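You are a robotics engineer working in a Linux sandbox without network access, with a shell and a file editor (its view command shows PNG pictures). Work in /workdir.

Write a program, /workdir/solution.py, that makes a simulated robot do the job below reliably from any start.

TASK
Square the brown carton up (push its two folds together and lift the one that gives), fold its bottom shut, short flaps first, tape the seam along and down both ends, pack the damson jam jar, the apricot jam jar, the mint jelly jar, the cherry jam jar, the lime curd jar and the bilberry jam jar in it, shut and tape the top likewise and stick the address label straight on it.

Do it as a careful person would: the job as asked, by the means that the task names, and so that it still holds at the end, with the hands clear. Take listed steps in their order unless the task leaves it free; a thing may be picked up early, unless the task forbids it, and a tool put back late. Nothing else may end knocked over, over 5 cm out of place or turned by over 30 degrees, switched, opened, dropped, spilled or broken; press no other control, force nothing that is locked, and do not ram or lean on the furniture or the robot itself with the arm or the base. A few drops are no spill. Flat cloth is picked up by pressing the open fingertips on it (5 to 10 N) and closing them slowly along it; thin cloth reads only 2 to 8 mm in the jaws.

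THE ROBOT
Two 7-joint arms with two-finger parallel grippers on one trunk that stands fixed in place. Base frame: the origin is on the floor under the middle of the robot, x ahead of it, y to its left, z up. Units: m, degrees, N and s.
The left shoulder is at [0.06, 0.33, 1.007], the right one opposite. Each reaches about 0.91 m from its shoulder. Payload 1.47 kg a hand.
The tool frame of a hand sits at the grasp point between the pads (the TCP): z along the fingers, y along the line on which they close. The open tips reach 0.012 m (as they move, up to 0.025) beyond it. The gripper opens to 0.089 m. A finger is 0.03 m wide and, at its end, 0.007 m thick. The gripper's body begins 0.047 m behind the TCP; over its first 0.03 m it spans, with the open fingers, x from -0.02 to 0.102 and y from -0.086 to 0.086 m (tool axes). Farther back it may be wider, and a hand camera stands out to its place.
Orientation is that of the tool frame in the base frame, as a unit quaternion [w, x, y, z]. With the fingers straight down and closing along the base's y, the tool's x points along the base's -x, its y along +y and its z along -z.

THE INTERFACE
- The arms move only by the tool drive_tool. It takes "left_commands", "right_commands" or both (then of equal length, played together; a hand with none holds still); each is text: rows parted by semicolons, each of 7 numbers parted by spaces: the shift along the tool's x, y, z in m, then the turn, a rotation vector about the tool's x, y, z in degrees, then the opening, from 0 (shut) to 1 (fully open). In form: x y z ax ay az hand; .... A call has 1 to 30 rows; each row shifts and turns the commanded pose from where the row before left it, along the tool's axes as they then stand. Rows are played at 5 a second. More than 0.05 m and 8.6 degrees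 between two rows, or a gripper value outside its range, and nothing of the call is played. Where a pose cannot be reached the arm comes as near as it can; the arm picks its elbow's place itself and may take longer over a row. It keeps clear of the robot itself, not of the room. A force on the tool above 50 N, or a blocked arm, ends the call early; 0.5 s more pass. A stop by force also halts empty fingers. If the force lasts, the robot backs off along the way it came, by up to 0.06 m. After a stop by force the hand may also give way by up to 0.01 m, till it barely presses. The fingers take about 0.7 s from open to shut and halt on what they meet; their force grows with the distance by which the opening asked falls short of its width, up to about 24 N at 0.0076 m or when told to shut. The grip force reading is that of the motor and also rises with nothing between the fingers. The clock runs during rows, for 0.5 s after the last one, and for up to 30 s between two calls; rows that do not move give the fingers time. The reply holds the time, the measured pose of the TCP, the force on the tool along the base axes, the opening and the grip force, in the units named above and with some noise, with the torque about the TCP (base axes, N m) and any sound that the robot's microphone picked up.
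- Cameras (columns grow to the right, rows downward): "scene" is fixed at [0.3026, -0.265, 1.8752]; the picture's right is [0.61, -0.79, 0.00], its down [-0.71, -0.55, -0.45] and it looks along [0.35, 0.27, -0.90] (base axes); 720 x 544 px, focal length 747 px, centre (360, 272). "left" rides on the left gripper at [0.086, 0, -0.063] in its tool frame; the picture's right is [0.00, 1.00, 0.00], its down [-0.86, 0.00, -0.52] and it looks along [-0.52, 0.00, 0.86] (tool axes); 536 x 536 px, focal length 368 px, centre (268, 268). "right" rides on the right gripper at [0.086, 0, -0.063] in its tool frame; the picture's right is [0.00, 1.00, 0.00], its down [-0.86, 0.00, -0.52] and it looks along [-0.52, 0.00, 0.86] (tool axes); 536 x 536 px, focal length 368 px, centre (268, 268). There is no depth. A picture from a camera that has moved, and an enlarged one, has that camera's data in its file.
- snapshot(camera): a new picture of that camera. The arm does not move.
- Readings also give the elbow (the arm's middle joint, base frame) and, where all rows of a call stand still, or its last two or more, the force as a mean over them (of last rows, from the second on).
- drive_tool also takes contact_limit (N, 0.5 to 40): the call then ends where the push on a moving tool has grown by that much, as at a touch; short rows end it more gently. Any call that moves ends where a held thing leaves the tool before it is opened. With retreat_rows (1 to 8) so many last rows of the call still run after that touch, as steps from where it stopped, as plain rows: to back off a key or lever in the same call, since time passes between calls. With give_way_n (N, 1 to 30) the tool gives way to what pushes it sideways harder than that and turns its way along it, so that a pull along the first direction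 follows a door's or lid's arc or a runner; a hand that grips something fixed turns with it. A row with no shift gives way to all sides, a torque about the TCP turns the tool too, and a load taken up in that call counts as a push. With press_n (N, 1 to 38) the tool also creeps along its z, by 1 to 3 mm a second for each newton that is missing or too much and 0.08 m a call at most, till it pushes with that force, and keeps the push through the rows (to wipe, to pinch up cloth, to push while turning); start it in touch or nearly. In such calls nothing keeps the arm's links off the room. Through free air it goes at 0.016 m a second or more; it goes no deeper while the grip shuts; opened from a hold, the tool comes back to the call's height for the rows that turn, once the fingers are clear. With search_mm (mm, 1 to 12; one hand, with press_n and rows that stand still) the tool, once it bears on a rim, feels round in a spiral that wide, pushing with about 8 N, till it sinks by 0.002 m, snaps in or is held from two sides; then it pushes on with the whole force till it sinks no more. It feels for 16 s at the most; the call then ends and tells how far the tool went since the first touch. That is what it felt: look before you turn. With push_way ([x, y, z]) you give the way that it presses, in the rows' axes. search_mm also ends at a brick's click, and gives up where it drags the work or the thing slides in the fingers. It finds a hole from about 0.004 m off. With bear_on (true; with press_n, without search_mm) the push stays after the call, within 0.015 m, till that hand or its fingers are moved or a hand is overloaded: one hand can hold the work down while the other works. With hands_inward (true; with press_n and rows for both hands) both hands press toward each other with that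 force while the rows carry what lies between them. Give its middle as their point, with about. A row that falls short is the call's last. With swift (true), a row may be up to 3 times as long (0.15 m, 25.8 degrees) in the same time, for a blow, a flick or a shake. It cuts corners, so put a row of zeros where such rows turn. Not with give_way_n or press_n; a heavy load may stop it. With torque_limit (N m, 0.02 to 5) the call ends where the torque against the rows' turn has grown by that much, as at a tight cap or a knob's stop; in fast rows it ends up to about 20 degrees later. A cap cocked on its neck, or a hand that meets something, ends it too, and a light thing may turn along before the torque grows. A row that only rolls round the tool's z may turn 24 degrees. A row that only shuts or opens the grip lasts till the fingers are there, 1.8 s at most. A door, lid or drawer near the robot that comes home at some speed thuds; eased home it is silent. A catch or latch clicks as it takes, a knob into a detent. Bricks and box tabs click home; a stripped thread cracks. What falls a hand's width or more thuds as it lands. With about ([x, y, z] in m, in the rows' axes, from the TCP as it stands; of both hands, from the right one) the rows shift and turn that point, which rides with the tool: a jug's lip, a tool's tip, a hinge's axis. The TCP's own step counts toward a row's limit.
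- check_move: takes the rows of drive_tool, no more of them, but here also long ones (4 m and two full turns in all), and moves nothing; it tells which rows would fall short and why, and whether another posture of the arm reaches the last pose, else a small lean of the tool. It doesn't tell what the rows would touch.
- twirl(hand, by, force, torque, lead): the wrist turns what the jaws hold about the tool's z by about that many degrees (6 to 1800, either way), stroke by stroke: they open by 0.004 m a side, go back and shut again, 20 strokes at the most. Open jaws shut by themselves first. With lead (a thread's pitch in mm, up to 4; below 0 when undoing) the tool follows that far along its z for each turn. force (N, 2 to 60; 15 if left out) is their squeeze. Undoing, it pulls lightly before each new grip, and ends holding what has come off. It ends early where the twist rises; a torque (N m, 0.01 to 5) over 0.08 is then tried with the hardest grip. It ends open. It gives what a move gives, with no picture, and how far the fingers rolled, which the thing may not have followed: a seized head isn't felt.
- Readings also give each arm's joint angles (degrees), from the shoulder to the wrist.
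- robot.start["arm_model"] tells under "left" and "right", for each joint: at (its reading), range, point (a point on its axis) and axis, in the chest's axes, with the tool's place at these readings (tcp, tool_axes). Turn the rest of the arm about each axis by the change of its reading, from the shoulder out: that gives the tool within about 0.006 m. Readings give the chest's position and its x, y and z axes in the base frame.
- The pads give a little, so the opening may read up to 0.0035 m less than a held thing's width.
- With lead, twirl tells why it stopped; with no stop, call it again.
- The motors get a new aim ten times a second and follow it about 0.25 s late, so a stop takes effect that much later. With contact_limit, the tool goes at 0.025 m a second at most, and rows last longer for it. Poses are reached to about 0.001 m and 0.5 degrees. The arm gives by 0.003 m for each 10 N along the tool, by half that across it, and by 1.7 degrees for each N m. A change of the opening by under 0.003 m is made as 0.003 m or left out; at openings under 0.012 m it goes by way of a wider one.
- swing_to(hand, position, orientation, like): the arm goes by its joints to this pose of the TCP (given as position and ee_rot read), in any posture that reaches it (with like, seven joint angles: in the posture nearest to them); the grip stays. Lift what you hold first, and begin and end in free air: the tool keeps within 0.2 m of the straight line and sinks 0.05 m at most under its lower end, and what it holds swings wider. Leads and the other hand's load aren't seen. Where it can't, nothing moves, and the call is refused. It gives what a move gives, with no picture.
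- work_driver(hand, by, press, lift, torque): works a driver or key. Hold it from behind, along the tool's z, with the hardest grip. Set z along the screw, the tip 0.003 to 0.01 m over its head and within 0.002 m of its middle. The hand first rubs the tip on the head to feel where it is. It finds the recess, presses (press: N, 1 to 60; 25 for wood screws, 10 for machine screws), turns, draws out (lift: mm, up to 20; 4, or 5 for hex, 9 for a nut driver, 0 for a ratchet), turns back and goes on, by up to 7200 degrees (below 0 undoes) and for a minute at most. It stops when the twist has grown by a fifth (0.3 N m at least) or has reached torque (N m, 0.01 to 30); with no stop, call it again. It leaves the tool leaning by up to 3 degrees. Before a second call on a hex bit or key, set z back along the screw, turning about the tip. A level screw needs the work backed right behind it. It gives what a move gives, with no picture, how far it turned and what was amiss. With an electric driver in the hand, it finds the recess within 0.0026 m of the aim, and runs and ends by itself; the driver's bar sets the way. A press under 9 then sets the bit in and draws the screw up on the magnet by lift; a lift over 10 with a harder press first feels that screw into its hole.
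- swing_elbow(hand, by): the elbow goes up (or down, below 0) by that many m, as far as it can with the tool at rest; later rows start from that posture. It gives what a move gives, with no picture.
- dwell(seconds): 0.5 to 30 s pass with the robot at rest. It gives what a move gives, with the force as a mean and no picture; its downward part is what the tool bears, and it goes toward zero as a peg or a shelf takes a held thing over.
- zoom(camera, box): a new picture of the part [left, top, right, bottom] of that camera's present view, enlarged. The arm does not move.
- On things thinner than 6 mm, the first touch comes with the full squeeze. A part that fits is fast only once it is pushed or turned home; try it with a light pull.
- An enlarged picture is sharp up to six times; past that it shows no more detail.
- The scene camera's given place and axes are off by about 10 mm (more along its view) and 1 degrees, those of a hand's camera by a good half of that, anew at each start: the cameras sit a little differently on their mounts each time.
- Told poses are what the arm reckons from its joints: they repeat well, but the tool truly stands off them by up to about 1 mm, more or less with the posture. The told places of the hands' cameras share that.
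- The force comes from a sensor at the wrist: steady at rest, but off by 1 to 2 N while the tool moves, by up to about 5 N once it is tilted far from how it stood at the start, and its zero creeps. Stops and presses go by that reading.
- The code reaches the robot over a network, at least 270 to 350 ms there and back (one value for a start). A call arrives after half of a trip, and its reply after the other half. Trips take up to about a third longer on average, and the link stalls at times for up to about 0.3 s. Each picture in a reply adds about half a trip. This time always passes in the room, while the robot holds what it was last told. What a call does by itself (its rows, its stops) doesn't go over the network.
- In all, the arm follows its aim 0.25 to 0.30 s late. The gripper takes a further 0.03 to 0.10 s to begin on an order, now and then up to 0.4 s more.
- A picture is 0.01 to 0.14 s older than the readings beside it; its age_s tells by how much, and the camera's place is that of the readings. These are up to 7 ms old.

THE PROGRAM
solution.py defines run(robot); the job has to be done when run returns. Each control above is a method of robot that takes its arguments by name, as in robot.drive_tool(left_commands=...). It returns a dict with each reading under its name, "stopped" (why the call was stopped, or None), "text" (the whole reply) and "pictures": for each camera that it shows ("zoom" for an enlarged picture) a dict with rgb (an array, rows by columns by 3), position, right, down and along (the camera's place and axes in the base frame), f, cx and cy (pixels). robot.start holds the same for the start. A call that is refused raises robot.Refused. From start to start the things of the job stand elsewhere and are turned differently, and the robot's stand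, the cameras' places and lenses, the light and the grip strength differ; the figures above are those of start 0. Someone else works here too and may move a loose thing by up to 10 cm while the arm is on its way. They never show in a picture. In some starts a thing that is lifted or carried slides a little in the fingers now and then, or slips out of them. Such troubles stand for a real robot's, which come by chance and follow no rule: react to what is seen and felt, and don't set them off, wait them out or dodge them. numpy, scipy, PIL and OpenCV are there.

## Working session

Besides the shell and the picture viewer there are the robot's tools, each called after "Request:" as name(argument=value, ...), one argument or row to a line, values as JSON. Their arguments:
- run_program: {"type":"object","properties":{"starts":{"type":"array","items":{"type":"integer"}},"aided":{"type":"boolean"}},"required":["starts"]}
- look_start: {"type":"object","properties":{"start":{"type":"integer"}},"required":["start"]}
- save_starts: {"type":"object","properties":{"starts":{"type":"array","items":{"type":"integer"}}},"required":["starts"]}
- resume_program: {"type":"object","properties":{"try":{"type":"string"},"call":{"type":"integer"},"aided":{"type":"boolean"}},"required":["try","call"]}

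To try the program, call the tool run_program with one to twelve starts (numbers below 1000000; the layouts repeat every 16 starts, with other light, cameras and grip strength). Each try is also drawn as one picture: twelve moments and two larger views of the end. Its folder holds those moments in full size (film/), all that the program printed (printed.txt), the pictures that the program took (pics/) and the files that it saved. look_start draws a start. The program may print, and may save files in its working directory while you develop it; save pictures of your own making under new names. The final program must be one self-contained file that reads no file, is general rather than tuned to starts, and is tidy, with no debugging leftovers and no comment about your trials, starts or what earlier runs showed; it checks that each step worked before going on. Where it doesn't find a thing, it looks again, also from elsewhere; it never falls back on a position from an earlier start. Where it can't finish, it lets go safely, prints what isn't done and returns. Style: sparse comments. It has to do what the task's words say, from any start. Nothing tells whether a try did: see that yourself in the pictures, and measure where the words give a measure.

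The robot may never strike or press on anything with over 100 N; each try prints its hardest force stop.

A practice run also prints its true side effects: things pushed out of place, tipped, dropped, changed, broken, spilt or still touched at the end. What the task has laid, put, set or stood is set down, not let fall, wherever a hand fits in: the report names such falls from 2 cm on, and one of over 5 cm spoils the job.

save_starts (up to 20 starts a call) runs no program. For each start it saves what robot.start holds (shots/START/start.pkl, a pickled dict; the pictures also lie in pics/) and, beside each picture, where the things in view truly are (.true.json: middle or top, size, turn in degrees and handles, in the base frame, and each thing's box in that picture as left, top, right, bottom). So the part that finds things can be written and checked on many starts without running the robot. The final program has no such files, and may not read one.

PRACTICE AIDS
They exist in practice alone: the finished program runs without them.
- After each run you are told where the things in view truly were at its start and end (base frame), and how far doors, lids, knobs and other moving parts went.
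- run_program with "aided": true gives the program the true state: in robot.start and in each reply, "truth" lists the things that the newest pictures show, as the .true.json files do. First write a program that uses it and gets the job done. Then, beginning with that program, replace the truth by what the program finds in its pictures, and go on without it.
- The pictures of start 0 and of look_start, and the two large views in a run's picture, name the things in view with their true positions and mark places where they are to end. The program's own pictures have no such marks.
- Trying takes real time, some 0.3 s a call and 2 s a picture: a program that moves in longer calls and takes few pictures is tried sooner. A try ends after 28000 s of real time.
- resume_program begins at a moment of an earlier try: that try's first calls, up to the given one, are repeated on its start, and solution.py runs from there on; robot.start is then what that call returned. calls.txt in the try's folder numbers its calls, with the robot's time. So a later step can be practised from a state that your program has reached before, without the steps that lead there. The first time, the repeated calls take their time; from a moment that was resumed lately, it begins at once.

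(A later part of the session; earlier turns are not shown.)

View /workdir/tmp/a.png

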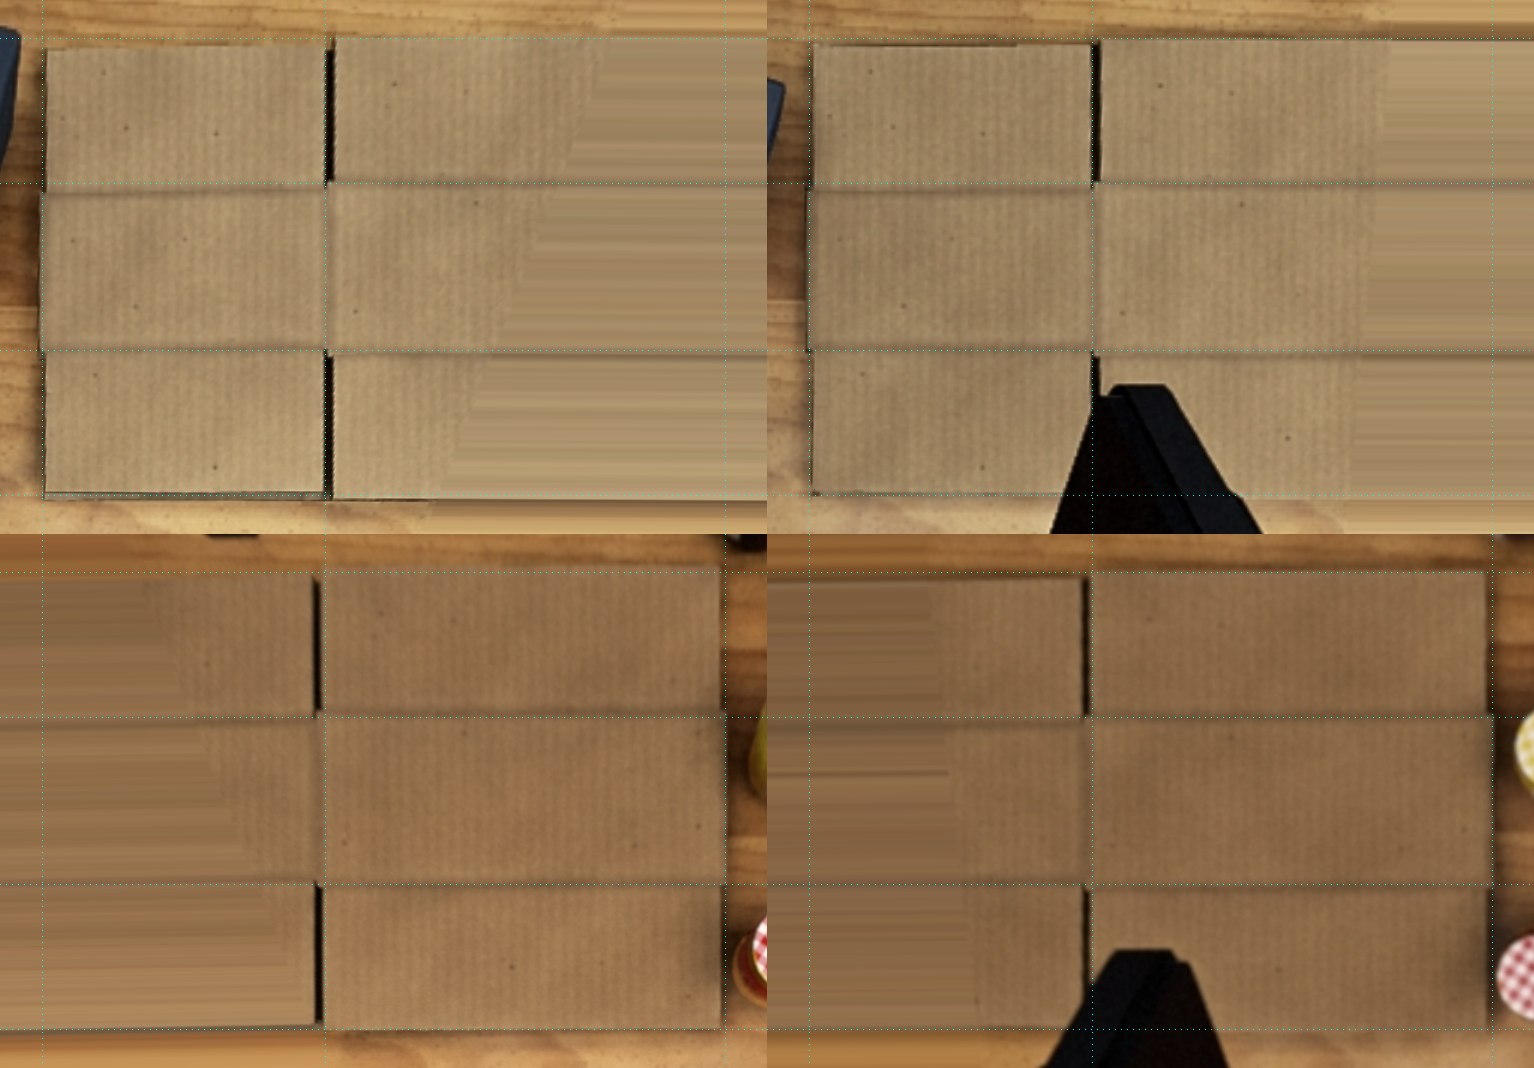

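View /workdir/tmp/b.png

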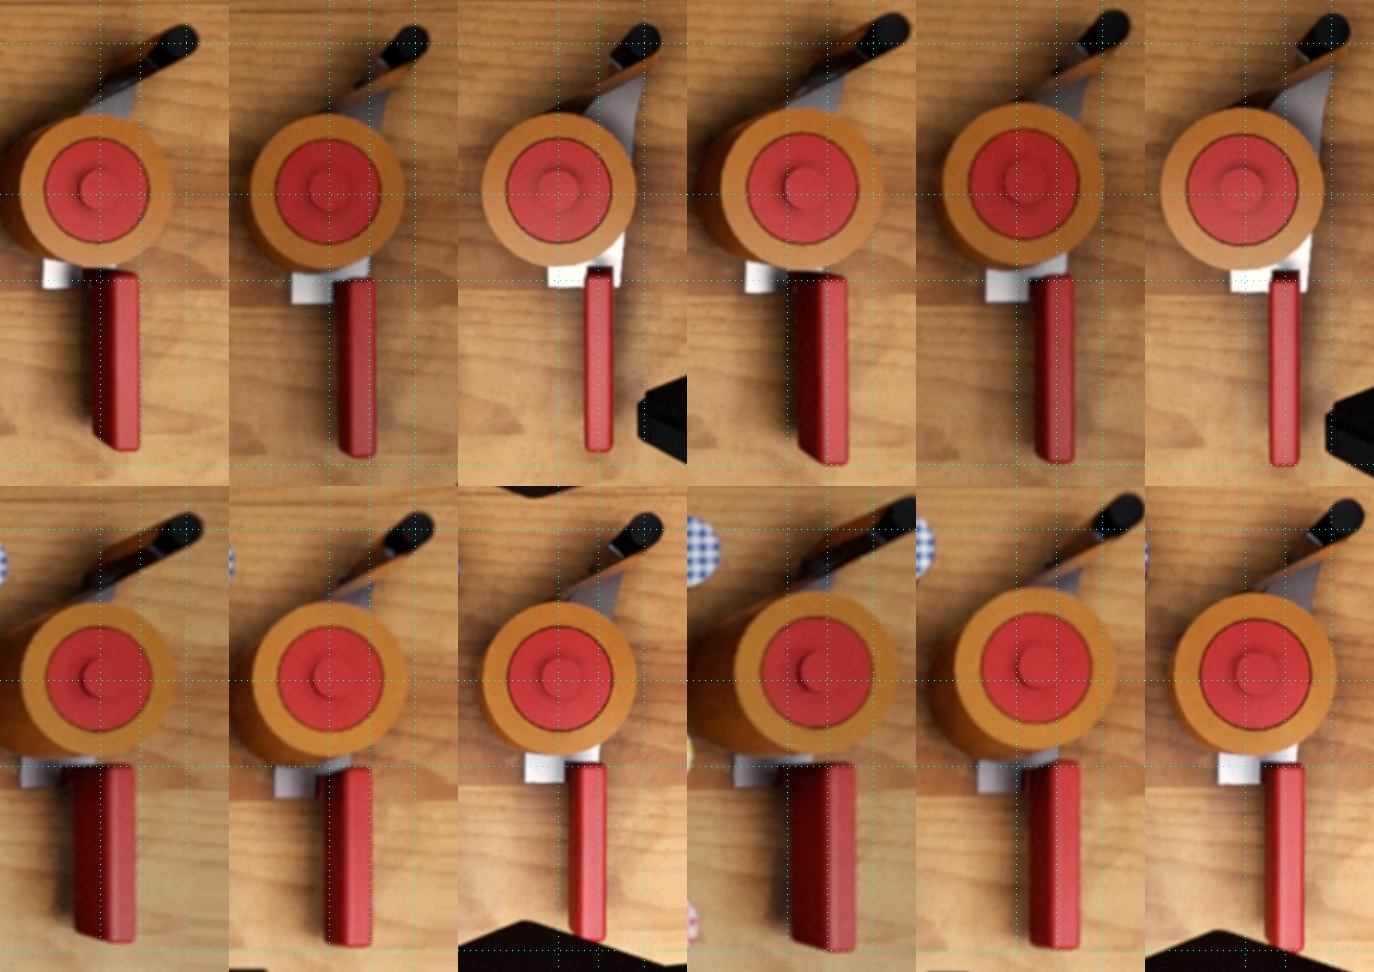

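```bash
cd /workdir; ls dev runs; cat dev/p0_core.py
```

```text
dev:
dbg.py
e1.py
e2.py
kin.py
last.sh
layouts.py
lib0.py
lib1.py
mk.sh
off.py
p0_core.py
p1_vision.py
sheet.py
t1.py
t2.py
t3.py
t4.py
top.py
vis.py

runs:
002_start1
003_start0
004_start12
005_start12
006_start0
007_start0
008_start7
009_start7
010_start12
010_start7
011_start7
012_start12
013_start12
014_start12
015_start7
016_start7
017_start7
018_start7
019_start7
020_start7
021_start7
022_start7
023_start7
024_start7
025_start7
026_start7
027_start7
028_start7
029_start7
030_start7
031_start7
032_start7
033_start7
034_start0
034_start1
034_start2
034_start3
"""Erects a carton, packs six jars in it, tapes it shut and labels it."""
import re

import cv2
import numpy as np
from scipy import ndimage
from scipy.optimize import least_squares, linear_sum_assignment, minimize
from scipy.spatial.transform import Rotation

A = np.array
norm = np.linalg.norm
X, Y, Z = np.eye(3)
SIDE = {'left': 1, 'right': -1}
TABLE = 0.74
STROKE = 0.0888
WRIST = 0.247
REACH = 0.685
CAMERA = A([0.086, 0, -0.063])
GAZE = A([-0.5174, 0, 0.8557])


class Snag(Exception):
    """A step did not work out."""


def unit(v):
    return A(v, float) / norm(v)


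def cos(deg):
    return np.cos(np.radians(deg))


def sin(deg):
    return np.sin(np.radians(deg))


def wrap(deg, period=360):
    return (deg + period / 2) % period - period / 2


def heading(deg):
    return A([cos(deg), sin(deg), 0])


def azimuth(v):
    return np.degrees(np.arctan2(v[1], v[0]))


def level(p, z):
    return A([p[0], p[1], z])


def rot(axis, deg):
    return Rotation.from_rotvec(unit(axis) * deg, degrees=True).as_matrix()


def turn_between(R, S):
    return Rotation.from_matrix(R.T @ S).as_rotvec(degrees=True)


def frame(z, x):
    """Tool axes as columns, from the fingers' direction and the camera's side."""
    z = unit(z)
    x = unit(x - z * (x @ z))
    return np.column_stack([x, np.cross(z, x), z])


def hanging(roll, tilt=(0, 0, 0)):
    """Tool axes with the fingers down and the camera toward roll, then tilted by a rotation vector."""
    return Rotation.from_rotvec(tilt, degrees=True).as_matrix() @ frame(-Z, heading(roll))


def tilt_and_roll(R):
    axis = np.cross(-Z, R[:, 2])
    tilt = axis / (norm(axis) + 1e-12) * np.degrees(np.arctan2(norm(axis), -R[2, 2]))
    return tilt, azimuth(Rotation.from_rotvec(-tilt, degrees=True).apply(R[:, 0]))


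def tip(opening):
    """How far the fingertips reach beyond the TCP."""
    return np.interp(opening, [0, 0.25, 0.5, 0.75, 1], [0.025, 0.0248, 0.0235, 0.019, 0.012])


def touch(point, normal, R, opening=0.0, gap=0.0):
    """Goal that puts the fingertips on a surface."""
    reach = 0.012 * abs(R[:, 0] @ normal) + (opening * STROKE / 2 + 0.003) * abs(R[:, 1] @ normal) + 0.004
    return point - R[:, 2] * (tip(opening) - 0.004) + normal * (reach + gap), R, opening


def viewpoint(eye, target, top):
    """Goal that has the hand camera look from eye at target, with the picture's top toward top."""
    R = frame(A(target) - eye, top) @ frame(GAZE, X).T
    return eye - R @ CAMERA, R


class Arms:
    """Moves the hands through goals: (position, axes, opening), where None or nothing means unchanged."""

    def __init__(self, robot):
        self.robot = robot
        self.last = robot.start
        self.heard = []
        self.shoulder = {h: A(self.last['chest position']) + [0.06, 0.33 * s, 0] for h, s in SIDE.items()}
        self.aim = {h: (*self.pose(h), min(1.0, self.gap(h) / STROKE)) for h in SIDE}

    def call(self, name, **kw):
        reply = getattr(self.robot, name)(**kw)
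        if 'left_position' in reply:
            self.last = reply
        for sounds in re.findall(r'heard: (.*)', reply['text']):
            self.heard += re.findall(r'\w+', sounds)
        return reply

    def pose(self, h):
        w, x, y, z = self.last[h + '_ee_rot']
        return A(self.last[h + '_position']), Rotation.from_quat([x, y, z, w]).as_matrix()

    def gap(self, h):
        return self.last[h + '_opening']

    def force(self, h):
        return A(self.last[h + '_wrist_force'])

    def stretch(self, h, p, R):
        return p - WRIST * R[:, 2] - self.shoulder[h]

    def reaches(self, h, p, R, *_):
        return norm(self.stretch(h, p, R)) < REACH

    def swivel(self, h, start, goal):
        """Axes along a leg; wide turns go the way round that keeps the wrist off its end stop."""
        turn = turn_between(start[1], goal[1])
        if norm(turn) < 45:
            return lambda t: start[1] @ Rotation.from_rotvec(t * turn, degrees=True).as_matrix()
        ends = []
        for p, R, _ in (start, goal):
            tilt, roll = tilt_and_roll(R)
            out = azimuth(self.stretch(h, p, R) + 0.1 * X)
            wound = wrap(roll - out)
            joint = SIDE[h] * self.last[h + '_joint angles'][6]
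            if R is start[1] and norm(turn_between(R, self.pose(h)[1])) < 5 and abs(wound - joint) > 270:
                wound += 360 * np.sign(joint)
            ends.append(np.r_[out + wound, tilt])
        mix = lambda t: ends[0] + t * (ends[1] - ends[0])
        return lambda t: hanging(mix(t)[0], mix(t)[1:])

    def trace(self, goals, step, turn):
        """Cuts the way into rows, drawing the wrist in where a turn would carry it out of reach."""
        poses = {h: [self.aim[h]] for h in goals}
        for k in range(max(map(len, goals.values()))):
            legs, rows = {}, 1
            for h, way in goals.items():
                start = poses[h][-1]
                wanted = (*way[k], None, None, None) if k < len(way) else (None,) * 3
                goal = [a if b is None else b for a, b in zip(start, wanted)]
                axes = self.swivel(h, start, goal)
                swept = 10 * max(norm(turn_between(axes(t), axes(t + 0.1))) for t in (0, 0.45, 0.9))
                rows = max(rows, int(np.ceil(max(norm(goal[0] - start[0]) / step, swept / turn) - 1e-3)))
                legs[h] = start, goal, axes
            for h, (start, goal, axes) in legs.items():
                most = max(REACH - 0.01, *(norm(self.stretch(h, p, R)) for p, R, _ in (start, goal)))
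                for t in np.arange(1, rows + 1) / rows:
                    p, R = start[0] + t * (goal[0] - start[0]), axes(t)
                    out = self.stretch(h, p, R)
                    poses[h].append((p - out * max(0, 1 - most / norm(out)), R, start[2] + t * (goal[2] - start[2])))
        return poses

    def go(self, goals, step=0.04, turn=8.0, hold=0, **options):
        """Plays the hands' lists of goals together. Tells whether a touch ended the move."""
        poses = self.trace(goals, step, turn)
        for way in poses.values():
            way += [way[-1]] * hold
        total = len(way) - 1
        for first in range(0, total, 30):
            rows = {h + '_commands': ';'.join(map(self.row, way[first:first + 30], way[first + 1:])) for h, way in poses.items()}
            reply = self.call('drive_tool', **rows, **options)
            stopped = reply['stopped']
            at = re.search(r'stopped in row (\d+)', reply['text'])
            done = min(first + (int(at[1]) if at else 30), total)
            self.aim.update({h: way[done] for h, way in poses.items()})
            if not stopped and 'out of reach' not in reply['text']:
                continue
            # Any stop takes the push off both hands.
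            pushing = {h: [aim] for h, aim in self.aim.items() if h not in poses and norm(aim[0] - self.pose(h)[0]) > 0.002}
            self.aim = {h: (*self.pose(h), aim[2]) for h, aim in self.aim.items()}
            if not stopped or 'contact_limit' not in options and 'left the tool' not in stopped:
                raise Snag(stopped or 'a hand did not reach its goal')
            if 'left the tool' in stopped:
                rest = {h: way[done:] for h, way in poses.items()}
                return self.go({**pushing, **rest}, min(0.045, max(step, 0.01) * 1.1), 8.3, **options)
            if pushing:
                self.go(pushing)
            return True
        return False

    @staticmethod
    def row(a, b):
        return ' '.join('%.5f' % v for v in (*a[1].T @ (b[0] - a[0]), *turn_between(a[1], b[1]), b[2]))

    def move(self, h, p=None, R=None, opening=None, **options):
        return self.go({h: [(p, R, opening)]}, **options)

    def both(self, steps, **options):
        return self.go({h: [s[h] for s in steps] for h in SIDE}, **options)

    def shifted(self, h, by):
        return (self.aim[h][0] + by,)

    def snap(self, camera):
        return self.call('snapshot', camera=camera)['pictures'][camera]
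```

```bash
cd /workdir; cat dev/p1_vision.py; cat dev/off.py dev/t2.py dev/t3.py dev/e1.py dev/mk.sh
```

```text
JARS = {'damson jam': 262, 'apricot jam': 33, 'mint jelly': 145, 'cherry jam': 357, 'lime curd': 54, 'bilberry jam': 214}
LID = 0.805
LID_RADIUS = 0.023


def ring(count):
    angles = np.arange(count) * 360 / count
    return np.column_stack([cos(angles), sin(angles), np.zeros(count)])


def blur(image, sigma):
    return cv2.GaussianBlur(image, (0, 0), sigma)


def sample(image, uv):
    """Interpolated values of an image at (column, row) places."""
    flat = np.float32(uv).reshape(-1, 2)
    size = len(flat)
    grid = np.resize(flat, (-(-size // 1000), 1000, 2))
    values = cv2.remap(image, grid, None, cv2.INTER_LINEAR, borderMode=cv2.BORDER_REPLICATE)
    return values.reshape(-1, *image.shape[2:])[:size].reshape(*uv.shape[:-1], *image.shape[2:])


def tones(rgb):
    """Lightness, redness and yellowness, as logarithms so that the light's strength drops out."""
    r, g, b = np.moveaxis(np.log(rgb + 8), -1, 0)
    return np.stack([(r + g + b) / 3, r - g, g - b], -1)


def peaks(score, least, apart):
    rows, columns = np.nonzero((score >= ndimage.maximum_filter(score, apart)) & (score > least))
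    return sorted(zip(rows, columns), key=lambda at: -score[at])


class View:
    """A hand camera's picture, with the camera's place corrected for how it sits on its mount."""

    def __init__(self, picture, hand, gap, mount):
        self.hand = hand
        self.rgb = np.float32(picture['rgb'])
        self.smoothed = {}
        self.told = A(picture['position']), np.column_stack([picture[k] for k in ('right', 'down', 'along')])
        self.f, self.centre = picture['f'], A([picture['cx'], picture['cy']])
        self.remount(mount)
        self.open = self.clear_of_fingers(gap)

    def remount(self, mount):
        self.eye = self.told[0] + self.told[1] @ mount[:3]
        self.axes = self.told[1] @ Rotation.from_rotvec(mount[3:]).as_matrix()

    def clear_of_fingers(self, gap):
        mask = np.ones(self.rgb.shape[:2], np.float32)
        axes = np.column_stack([Y, np.cross(GAZE, Y), GAZE])
        for s in (-1, 1):
            corners = A([[x, s * (gap / 2 + y), z] for x in (-0.016, 0.016)
                         for y, z in ((0, tip(gap / STROKE)), (0.008, tip(gap / STROKE)), (0.03, -0.04), (-0.01, -0.05))])
            seen = (corners - CAMERA) @ axes
            cv2.fillConvexPoly(mask, cv2.convexHull(np.int32(self.centre + self.f * seen[:, :2] / seen[:, 2:])), 0)
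        mask = cv2.erode(mask, np.ones((45, 45)))
        mask[:2] = mask[-2:] = mask[:, :2] = mask[:, -2:] = 0
        return mask

    def project(self, points):
        seen = (points - self.eye) @ self.axes
        return self.centre + self.f * seen[..., :2] / np.maximum(seen[..., 2:], 1e-3)

    def on_plane(self, uv, z):
        ray = self.axes @ np.r_[(uv - self.centre) / self.f, 1]
        return self.eye + ray * (z - self.eye[2]) / ray[2]

    def colours(self, points):
        return sample(self.rgb, self.project(points))

    def tones(self, sigma):
        if sigma not in self.smoothed:
            self.smoothed[sigma] = blur(tones(self.rgb), sigma)
        return self.smoothed[sigma]

    def shows(self, points):
        return sample(self.open, self.project(points)) > 0.99

    def overhead(self, z, pitch, reach=0.42):
        """The picture laid on a level plane: places, colours and where they are valid."""
        steps = np.arange(-reach, reach, pitch)
        x, y = np.meshgrid(self.eye[0] + steps, self.eye[1] + steps, indexing='ij')
        places = np.dstack([x, y, np.full_like(x, z)])
        return places, self.colours(places), self.shows(places)


def disc_contrast(image, inner, outer):
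    """How far an image falls off outward, on all but a few sides, around each pixel."""
    at = lambda shift: np.roll(image, tuple(-np.round(shift[:2]).astype(int)), (0, 1))
    falls = np.sort([at(inner * d) - at(outer * d) for d in ring(16)], 0)
    return falls[2:8].mean(0)


def fit_circle(view, centre, radius, channel, slack=0.005):
    """Middle of a level disc that is brighter in channel than what lies round it, and the share of its rim found."""
    spokes = ring(48)
    radii = radius + np.arange(-slack, slack, 0.00025)
    for _ in range(2):
        profile = channel(view.colours(centre + spokes[:, None] * radii[:, None]))
        fall = -ndimage.gaussian_filter(profile, (0.7, 3), order=(0, 1), mode=('wrap', 'nearest'))
        found = radii[fall.argmax(1)] - radius
        miss = lambda q: spokes[:, :2] @ q[:2] + q[2] - found
        fit = least_squares(miss, np.zeros(3), loss='cauchy', f_scale=0.0005)
        centre = centre + np.r_[fit.x[:2], 0]
    return centre, np.mean(abs(fit.fun) < 0.0012) * (abs(fit.x[2]) < 0.002)


def gingham(view, centre):
    """How strongly a disc is chequered, and the colour that its dark checks take away."""
    steps = np.arange(-16, 16) * 0.001
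    offsets = np.dstack([*np.meshgrid(steps, steps), np.zeros((32, 32))])
    patch = view.colours(centre + offsets)
    grey = patch.sum(2)
    window = np.outer(np.hanning(32), np.hanning(32))
    power = abs(np.fft.fft2((grey - grey.mean()) * window, (128, 128))) ** 2
    waves = np.hypot(*np.meshgrid(*[np.fft.fftfreq(128)] * 2))
    crossed = np.minimum(power, np.roll(np.rot90(power), 1, 0))
    checks = crossed[(waves > 1 / 10) & (waves < 1 / 7)].max() / power.sum() * 100
    low, high = np.quantile(grey, [0.3, 0.7])
    light, dark = patch[grey >= high].mean(0), patch[grey <= low].mean(0)
    return checks, 1 - dark / light


def find_lids(view):
    """Middles and tints of the jar lids that a picture shows."""
    pitch = 0.002
    places, rgb, valid = view.overhead(LID, pitch)
    blue = blur(rgb[..., 2], 1.1)
    score = disc_contrast(blue, 0.018 / pitch, 0.028 / pitch) / (blur(blue, 4) + 20) * ndimage.minimum_filter(valid, 27)
    lids = []
    for at in peaks(score, 0.05, 15)[:12]:
        centre, rim = fit_circle(view, places[at], LID_RADIUS, lambda c: c[..., 2] + 0.5 * c[..., 1])
        checks, tint = gingham(view, centre)
        if checks > 0.22 and rim > 0.45 and all(norm(centre - other) > 0.03 for other, _ in lids):
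            lids.append((centre, tint))
    return lids


def gather(sightings, within):
    """Groups sightings, each of which begins with a place, by that place."""
    groups = []
    for sighting in sightings:
        near = [g for g in groups if norm(np.mean([s[0] for s in g], 0) - sighting[0]) < within]
        if near:
            near[0].append(sighting)
        else:
            groups.append([sighting])
    return groups


def calibrate(views):
    """How the two cameras sit on their mounts, such that all pictures agree on where the lids are."""
    groups = gather([(c, view, view.project(c)) for view in views for c, _ in find_lids(view)], 0.035)
    leeway = np.tile([0.006] * 3 + [0.012] * 3, 2)

    def miss(q):
        for view in views:
            view.remount(q[:6] if view.hand == 'left' else q[6:])
        places = [A([view.on_plane(uv, LID) for _, view, uv in group]) for group in groups]
        return np.concatenate([(p - p.mean(0)).ravel() / 0.0005 for p in places] + [0.5 * q / leeway])

    q = least_squares(miss, np.zeros(12), x_scale=leeway).x
    q = least_squares(miss, q, x_scale=leeway, loss='cauchy', f_scale=2).x
    calibrate.rest = miss(q)
    return {'left': q[:6], 'right': q[6:]}


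def place(points, poses):
    """Points of a thing's own frame, for each of its poses (x, y, yaw)."""
    x, y, yaw = np.moveaxis(A(poses, float)[..., None, :], -1, 0)
    a, b, z = np.moveaxis(A(points, float), -1, 0)
    c, s = cos(yaw), sin(yaw)
    return np.stack(np.broadcast_arrays(x + c * a - s * b, y + s * a + c * b, z), -1)


def sides(corners):
    return list(zip(corners, np.roll(corners, -1, 0)))


def rectangle(x0, x1, y0, y1, z):
    return A([[x0, y0, z], [x1, y0, z], [x1, y1, z], [x0, y1, z]])


class Outline:
    """A thing's edges, in short pieces. A step tells how the tones change from an edge's right to its left."""

    def __init__(self, edges, step=None, panels=(), piece=0.04):
        pieces = []
        for a, b in edges:
            count = max(1, round(norm(b - a) / piece))
            along = (np.arange(4 * count) + 0.5) / (4 * count)
            pieces.append((a + along[:, None] * (b - a)).reshape(count, 4, 3))
        self.pieces = np.concatenate(pieces)
        self.step, self.panels = step, panels

    def unhidden(self, view, pose):
        points = place(self.pieces.reshape(-1, 3), pose)
        seen = view.shows(points)
        for panel in self.panels:
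            corner, a, _, b = place(panel, pose)
            normal = unit(np.cross(a - corner, b - corner))
            depth = (points - corner) @ normal
            share = depth / (depth - (view.eye - corner) @ normal + 1e-9)
            hit = points + share[:, None] * (view.eye - points) - corner
            inside = [abs(hit @ side / (side @ side) - 0.5) < 0.5 - 0.003 / norm(side) for side in (a - corner, b - corner)]
            seen &= ~((abs(depth) > 0.005) & (share > 0) & (share < 1) & inside[0] & inside[1])
        return self.pieces[seen.reshape(-1, 4).all(1)]

    def strengths(self, view, pieces, poses, sigma):
        uv = view.project(place(pieces.reshape(-1, 3), poses)).reshape(len(poses), -1, 4, 2)
        run = uv[:, :, 3:] - uv[:, :, :1]
        left = run[..., ::-1] * [1, -1] / (norm(run, axis=-1, keepdims=True) + 1e-6) * 1.2 * sigma
        change = (sample(view.tones(sigma), uv + left) - sample(view.tones(sigma), uv - left)).mean(2)
        size = norm(change * [1, 2, 2], axis=-1) if self.step is None else change @ self.step
        return size / (abs(size) + 0.15)

    def fit(self, views, pose, slack, turn):
        """The best pose within slack and turn of the given one, and how well the edges show there."""
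        pose, span = A(pose, float), A([slack, slack, turn])
        radius = norm(self.pieces[..., :2], axis=-1).max()
        for sigma in (4, 2, 1, 1):
            pitch = A([1, 1, np.degrees(1 / radius)]) * min(0.0013 * sigma, span[0] / 3)
            grids = [np.arange(-n, n + 1) * p for n, p in zip(np.ceil(span / pitch), pitch)]
            poses = pose + np.stack(np.meshgrid(*grids), -1).reshape(-1, 3)
            seen = [(view, self.unhidden(view, pose)) for view in views]
            seen = [(view, pieces) for view, pieces in seen if len(pieces)]
            count = sum(len(pieces) for _, pieces in seen)
            if count < len(self.pieces) / 5:
                return pose, 0.0
            score = np.concatenate([sum(self.strengths(view, pieces, batch, sigma).sum(1) for view, pieces in seen)
                                    for batch in np.array_split(poses, 1 + len(poses) // 2000)]) / count
            pose, span = poses[score.argmax()], 1.2 * pitch
        return pose, score.max()


class Plan:
    """The table top seen from above, put together from several pictures."""
    PITCH = 0.004

    def __init__(self, views):
        self.xs, self.ys = np.arange(0.2, 1.05, self.PITCH), np.arange(-0.8, 0.8, self.PITCH)
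        x, y = np.meshgrid(self.xs, self.ys, indexing='ij')
        self.places = np.dstack([x, y, np.full_like(x, TABLE)])
        layers = np.ma.masked_array([sample(view.tones(1), view.project(self.places)) for view in views],
                                    [np.dstack([~view.shows(self.places)] * 3) for view in views])
        self.tones = np.float32(np.ma.median(layers, 0).filled(0))
        self.light, self.red, self.yellow = np.moveaxis(self.tones, -1, 0)
        self.brown = (self.yellow > 0.16) & (self.yellow > self.red - 0.12)

    def at(self, image, points):
        return sample(np.float32(image), (points[..., 1::-1] - [self.ys[0], self.xs[0]]) / self.PITCH)

    def front_edge(self):
        share = self.brown[self.xs < 0.6][:, abs(self.ys + 0.05) < 0.5].mean(1)
        return self.xs[np.cumsum(share - 0.45).argmin()] + self.PITCH / 2

    def card(self):
        """The two ends of the instruction card's foot."""
        white = (abs(self.yellow) < 0.16) & (abs(self.red) < 0.16) & (self.light > np.median(self.light[self.brown]) - 0.3)
        white &= self.places[..., 0] > self.front_edge() + 0.2
        white = ndimage.binary_opening(ndimage.binary_closing(white, iterations=2), iterations=2)
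        parts, count = ndimage.label(white)
        if not count:
            return None
        part = parts == 1 + np.bincount(parts.ravel())[1:].argmax()
        columns = np.nonzero(part.any(0))[0]
        foot = self.places[part.argmax(0)[columns], columns, :2]
        if len(foot) < 50:
            return None
        lines = [(a, unit(b - a)) for a, b in zip(foot[::2], foot[30::2])]
        on_line = max((abs((foot - a) @ [d[1], -d[0]]) < 0.007 for a, d in lines), key=np.sum)
        line, ends = np.polyfit(foot[on_line, 1], foot[on_line, 0], 1), foot[on_line][[0, -1], 1]
        return np.column_stack([np.polyval(line, ends), ends, [TABLE] * 2])


def flat_outline():
    edges = sides(rectangle(-0.137, 0.137, -0.204, 0.204, TABLE + 0.007))
    return Outline(edges, A([0, -0.5, -1.5]))


def find_flat(views):
    """Pose of the flat carton; its x runs from the bottom flaps to the top flaps."""
    plan = Plan(views)
    inner, outer = (Outline(sides(rectangle(-0.137 - m, 0.137 + m, -0.205 - m, 0.205 + m, 0)), piece=1).pieces.reshape(-1, 3) for m in (-0.01, 0.01))
    poses = np.stack(np.meshgrid(np.arange(0.44, 0.8, 0.008), np.arange(-0.3, 0.25, 0.008), np.arange(-45, 46, 3)), -1).reshape(-1, 3)
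    within, without = place(inner, poses), place(outer, poses)
    contrast = np.clip(abs(plan.at(plan.yellow, without) - plan.at(plan.yellow, within)), 0, 0.12) * plan.at(plan.brown, within)
    score = contrast.mean(1) - plan.at(plan.yellow, within).std(1)
    return flat_outline().fit(views, poses[score.argmax()], 0.012, 4)


def find_gun(views):
    """Pose of the lying tape gun: its roller's place, and the way from its handle to there."""
    redness = lambda rgb: tones(rgb) @ np.float32([0, 1, -1])
    hubs = []
    for view in views:
        places, rgb, valid = view.overhead(0.798, 0.003)
        score = disc_contrast(blur(redness(rgb), 1), 9, 14) * ndimage.minimum_filter(valid, 25)
        for at in peaks(score, 0.4, 15)[:1]:
            centre, rim = fit_circle(view, places[at], 0.0355, redness)
            if rim > 0.6:
                hubs.append((centre, view))
    if not hubs:
        return None
    group = max(gather(hubs, 0.02), key=len)
    hub = np.mean([centre for centre, _ in group], 0)
    yaws = np.arange(-180, 180, 0.25)
    poses = np.column_stack([np.tile(hub[:2], (len(yaws), 1)), yaws])
    score = 0
    for _, view in group:
        lines = [place([[a, b - 0.028, 0.771] for a in np.linspace(-0.17, -0.08, 10)], poses) for b in (-0.006, 0.006, -0.019, 0.019)]
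        red = [np.clip(redness(view.colours(line)), -0.1, 0.6) for line in lines]
        score += ((red[0] + red[1] - red[2] - red[3]) * view.shows(lines[0])).mean(1)
    yaw = yaws[ndimage.gaussian_filter1d(score, 6, mode='wrap').argmax()]
    return np.r_[place([[0.106, -0.06, 0]], [*hub[:2], yaw])[0, :2], yaw]


def find_label(views, z=0.816, near=None):
    """Pose of the label, with its x from the bar code to the heading."""
    white = Outline(sides(rectangle(-0.057, 0.057, -0.038, 0.038, z)), A([0.5, -0.5, -0.5]))
    band = Outline(sides(rectangle(-0.026, -0.010, -0.033, 0.033, z)), A([0, 1, -0.5]))
    found = []
    for view in views:
        places, rgb, valid = view.overhead(z, 0.004)
        blue = np.log(rgb[..., 2] + 30)
        score = disc_contrast(blur(blue, 2), 6, 16) * ndimage.minimum_filter(valid, 15)
        for at in peaks(score, 0.15, 15)[:3] if near is None else [None]:
            pose, fit = white.fit([view], [*(places[at] if near is None else near)[:2], 0], 0.025, 90)
            ways = A([pose, pose + [0, 0, 180]])
            red = band.strengths(view, band.pieces, ways, 2).mean(1)
            found.append((fit + red.max(), ways[red.argmax()]))
    if not found:
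        return None, 0
    score, pose = max(found, key=lambda f: f[0])
    pose, fit = white.fit(views, pose, 0.004, 3)
    return np.r_[pose[:2], wrap(pose[2])], score
import json, glob, pickle, sys, time, os
for _f in ('p0_core.py', 'p1_vision.py'):
    if os.path.exists('/workdir/dev/' + _f): exec(open('/workdir/dev/' + _f).read())
np.set_printoptions(precision=4, suppress=True, linewidth=160)
def load(f):
    f = f[:-4] if f.endswith('.png') else f
    d = json.load(open(f + '.json'))
    p = {k: (np.array(v) if isinstance(v, list) else v) for k, v in d.items()}
    p['rgb'] = cv2.imread(f + '.png')[:, :, ::-1].copy()
    return p
def things(s):
    T = {}
    for f in glob.glob('/workdir/shots/%d/pics/*.true.json' % (s % 16)):
        for t in json.load(open(f))['things']: T[t['name']] = t
    return T
def montage(ims, cols, out='/workdir/tmp/a.png'):
    h, w = max(i.shape[0] for i in ims), max(i.shape[1] for i in ims)
    rows = (len(ims) + cols - 1) // cols
    M = np.zeros((rows * h, cols * w, 3), np.uint8)
    for k, i in enumerate(ims):
        i = np.clip(i, 0, 255).astype(np.uint8)
        if i.ndim == 2: i = np.dstack([i] * 3)
        M[k // cols * h:k // cols * h + i.shape[0], k % cols * w:k % cols * w + i.shape[1]] = i
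    cv2.imwrite(out, M[:, :, ::-1])
exec(open('off.py').read())
def survey(run, s):
    fs = [f for f in sorted(glob.glob('/workdir/runs/%03d_start%d/pics/*.png' % (run, s))) if 'scene' not in f][:8]
    return [View(load(f), 'left' if 'left' in f else 'right', 0.0888, np.zeros(6)) for f in fs]
if __name__ == '__main__':
  for s in range(4):
    T = {k: level(t['centre'], LID) for k, t in things(s).items() if 'jar' in k}
    V = survey(34, s)
    t0 = time.time(); m = calibrate(V)
    print(s, m, 'rms', calibrate.rest[:-12].std() * .5, time.time() - t0)
    for g in gather([(c,) for v in V for c, _ in find_lids(v)], .02):
        c = np.mean([x[0] for x in g], 0); k = min(T, key=lambda k: norm(T[k] - c))
        print('   ', k[:4], len(g), ((c - T[k])[:2] * 1000).round(1), end=';')
    print()
exec(open('t2.py').read().replace("__name__ == '__main__'", '0'))
def flat_truth(T):
    t = T['brown carton inside']; yaw = t['yaw'] + 90
    return np.r_[place([[0.045, -0.085, 0]], [*t['top'][:2], yaw])[0, :2], yaw]
def err(a, b): return 'None' if a is None else '(%.1f %.1f %.1f)' % (*(1000 * (a - b)[:2]), wrap(a[2] - b[2]))
def check(run, s):
    V = survey(run, s); calibrate(V); T = things(s)
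    t0 = time.time(); f, q = find_flat(V); t1 = time.time()
    g = find_gun(V); t2 = time.time(); l, ql = find_label(V); t3 = time.time()
    P = Plan(V); cd = P.card()
    gt = T.get('red tape gun'); gt = gt and A([gt['centre'][0] + .141, gt['centre'][1] - .05, 0])
    lt = T['address label']; lt = A([*lt['centre'][:2], lt['yaw'] + 90])
    print(s, 'flat', err(f, flat_truth(T)), '%.2f' % q, 'gun', err(g, gt) if gt is not None else g, 'label', err(l, lt), '%.2f' % ql, 'edge %.3f' % P.front_edge(), cd[:, :2].ravel().round(3), 't %.1f %.1f %.1f' % (t1 - t0, t2 - t1, t3 - t2))
if __name__ == '__main__':
    for s in range(4): check(34, s)


def run(robot):
    import time
    t0 = time.time()
    b = Arms(robot)
    def views(s):
        far = viewpoint(A([0.46, 0.25 * s, 1.27]), [0.53, 0.25 * s, TABLE], X)
        inward = viewpoint(A([0.56, 0.42 * s, 1.2]), [0.6, 0.33 * s, TABLE], -s * Y)
        outward = viewpoint(A([0.54, 0.16 * s, 1.18]), [0.6, 0.26 * s, TABLE], s * Y)
        return [inward, far, outward][::s]
    V = {h: views(s) for h, s in SIDE.items()}
    print(b.last['left_joint angles'], b.last['right_joint angles'])
    for k in range(3):
        b.go({h: [V[h][k]] for h in SIDE}, hold=1)
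        print(b.last['clock'], b.last['left_joint angles'], b.last['right_joint angles'])
        for h in SIDE: b.snap(h)
    b.snap('scene')
    print(t0, time.time(), [k for k in b.last if 'force' in k])
#!/bin/bash
# usage: mk.sh file1 file2 ...
cd /workdir/dev; cat "$@" > /workdir/solution.py; python3 -m py_compile /workdir/solution.py
```

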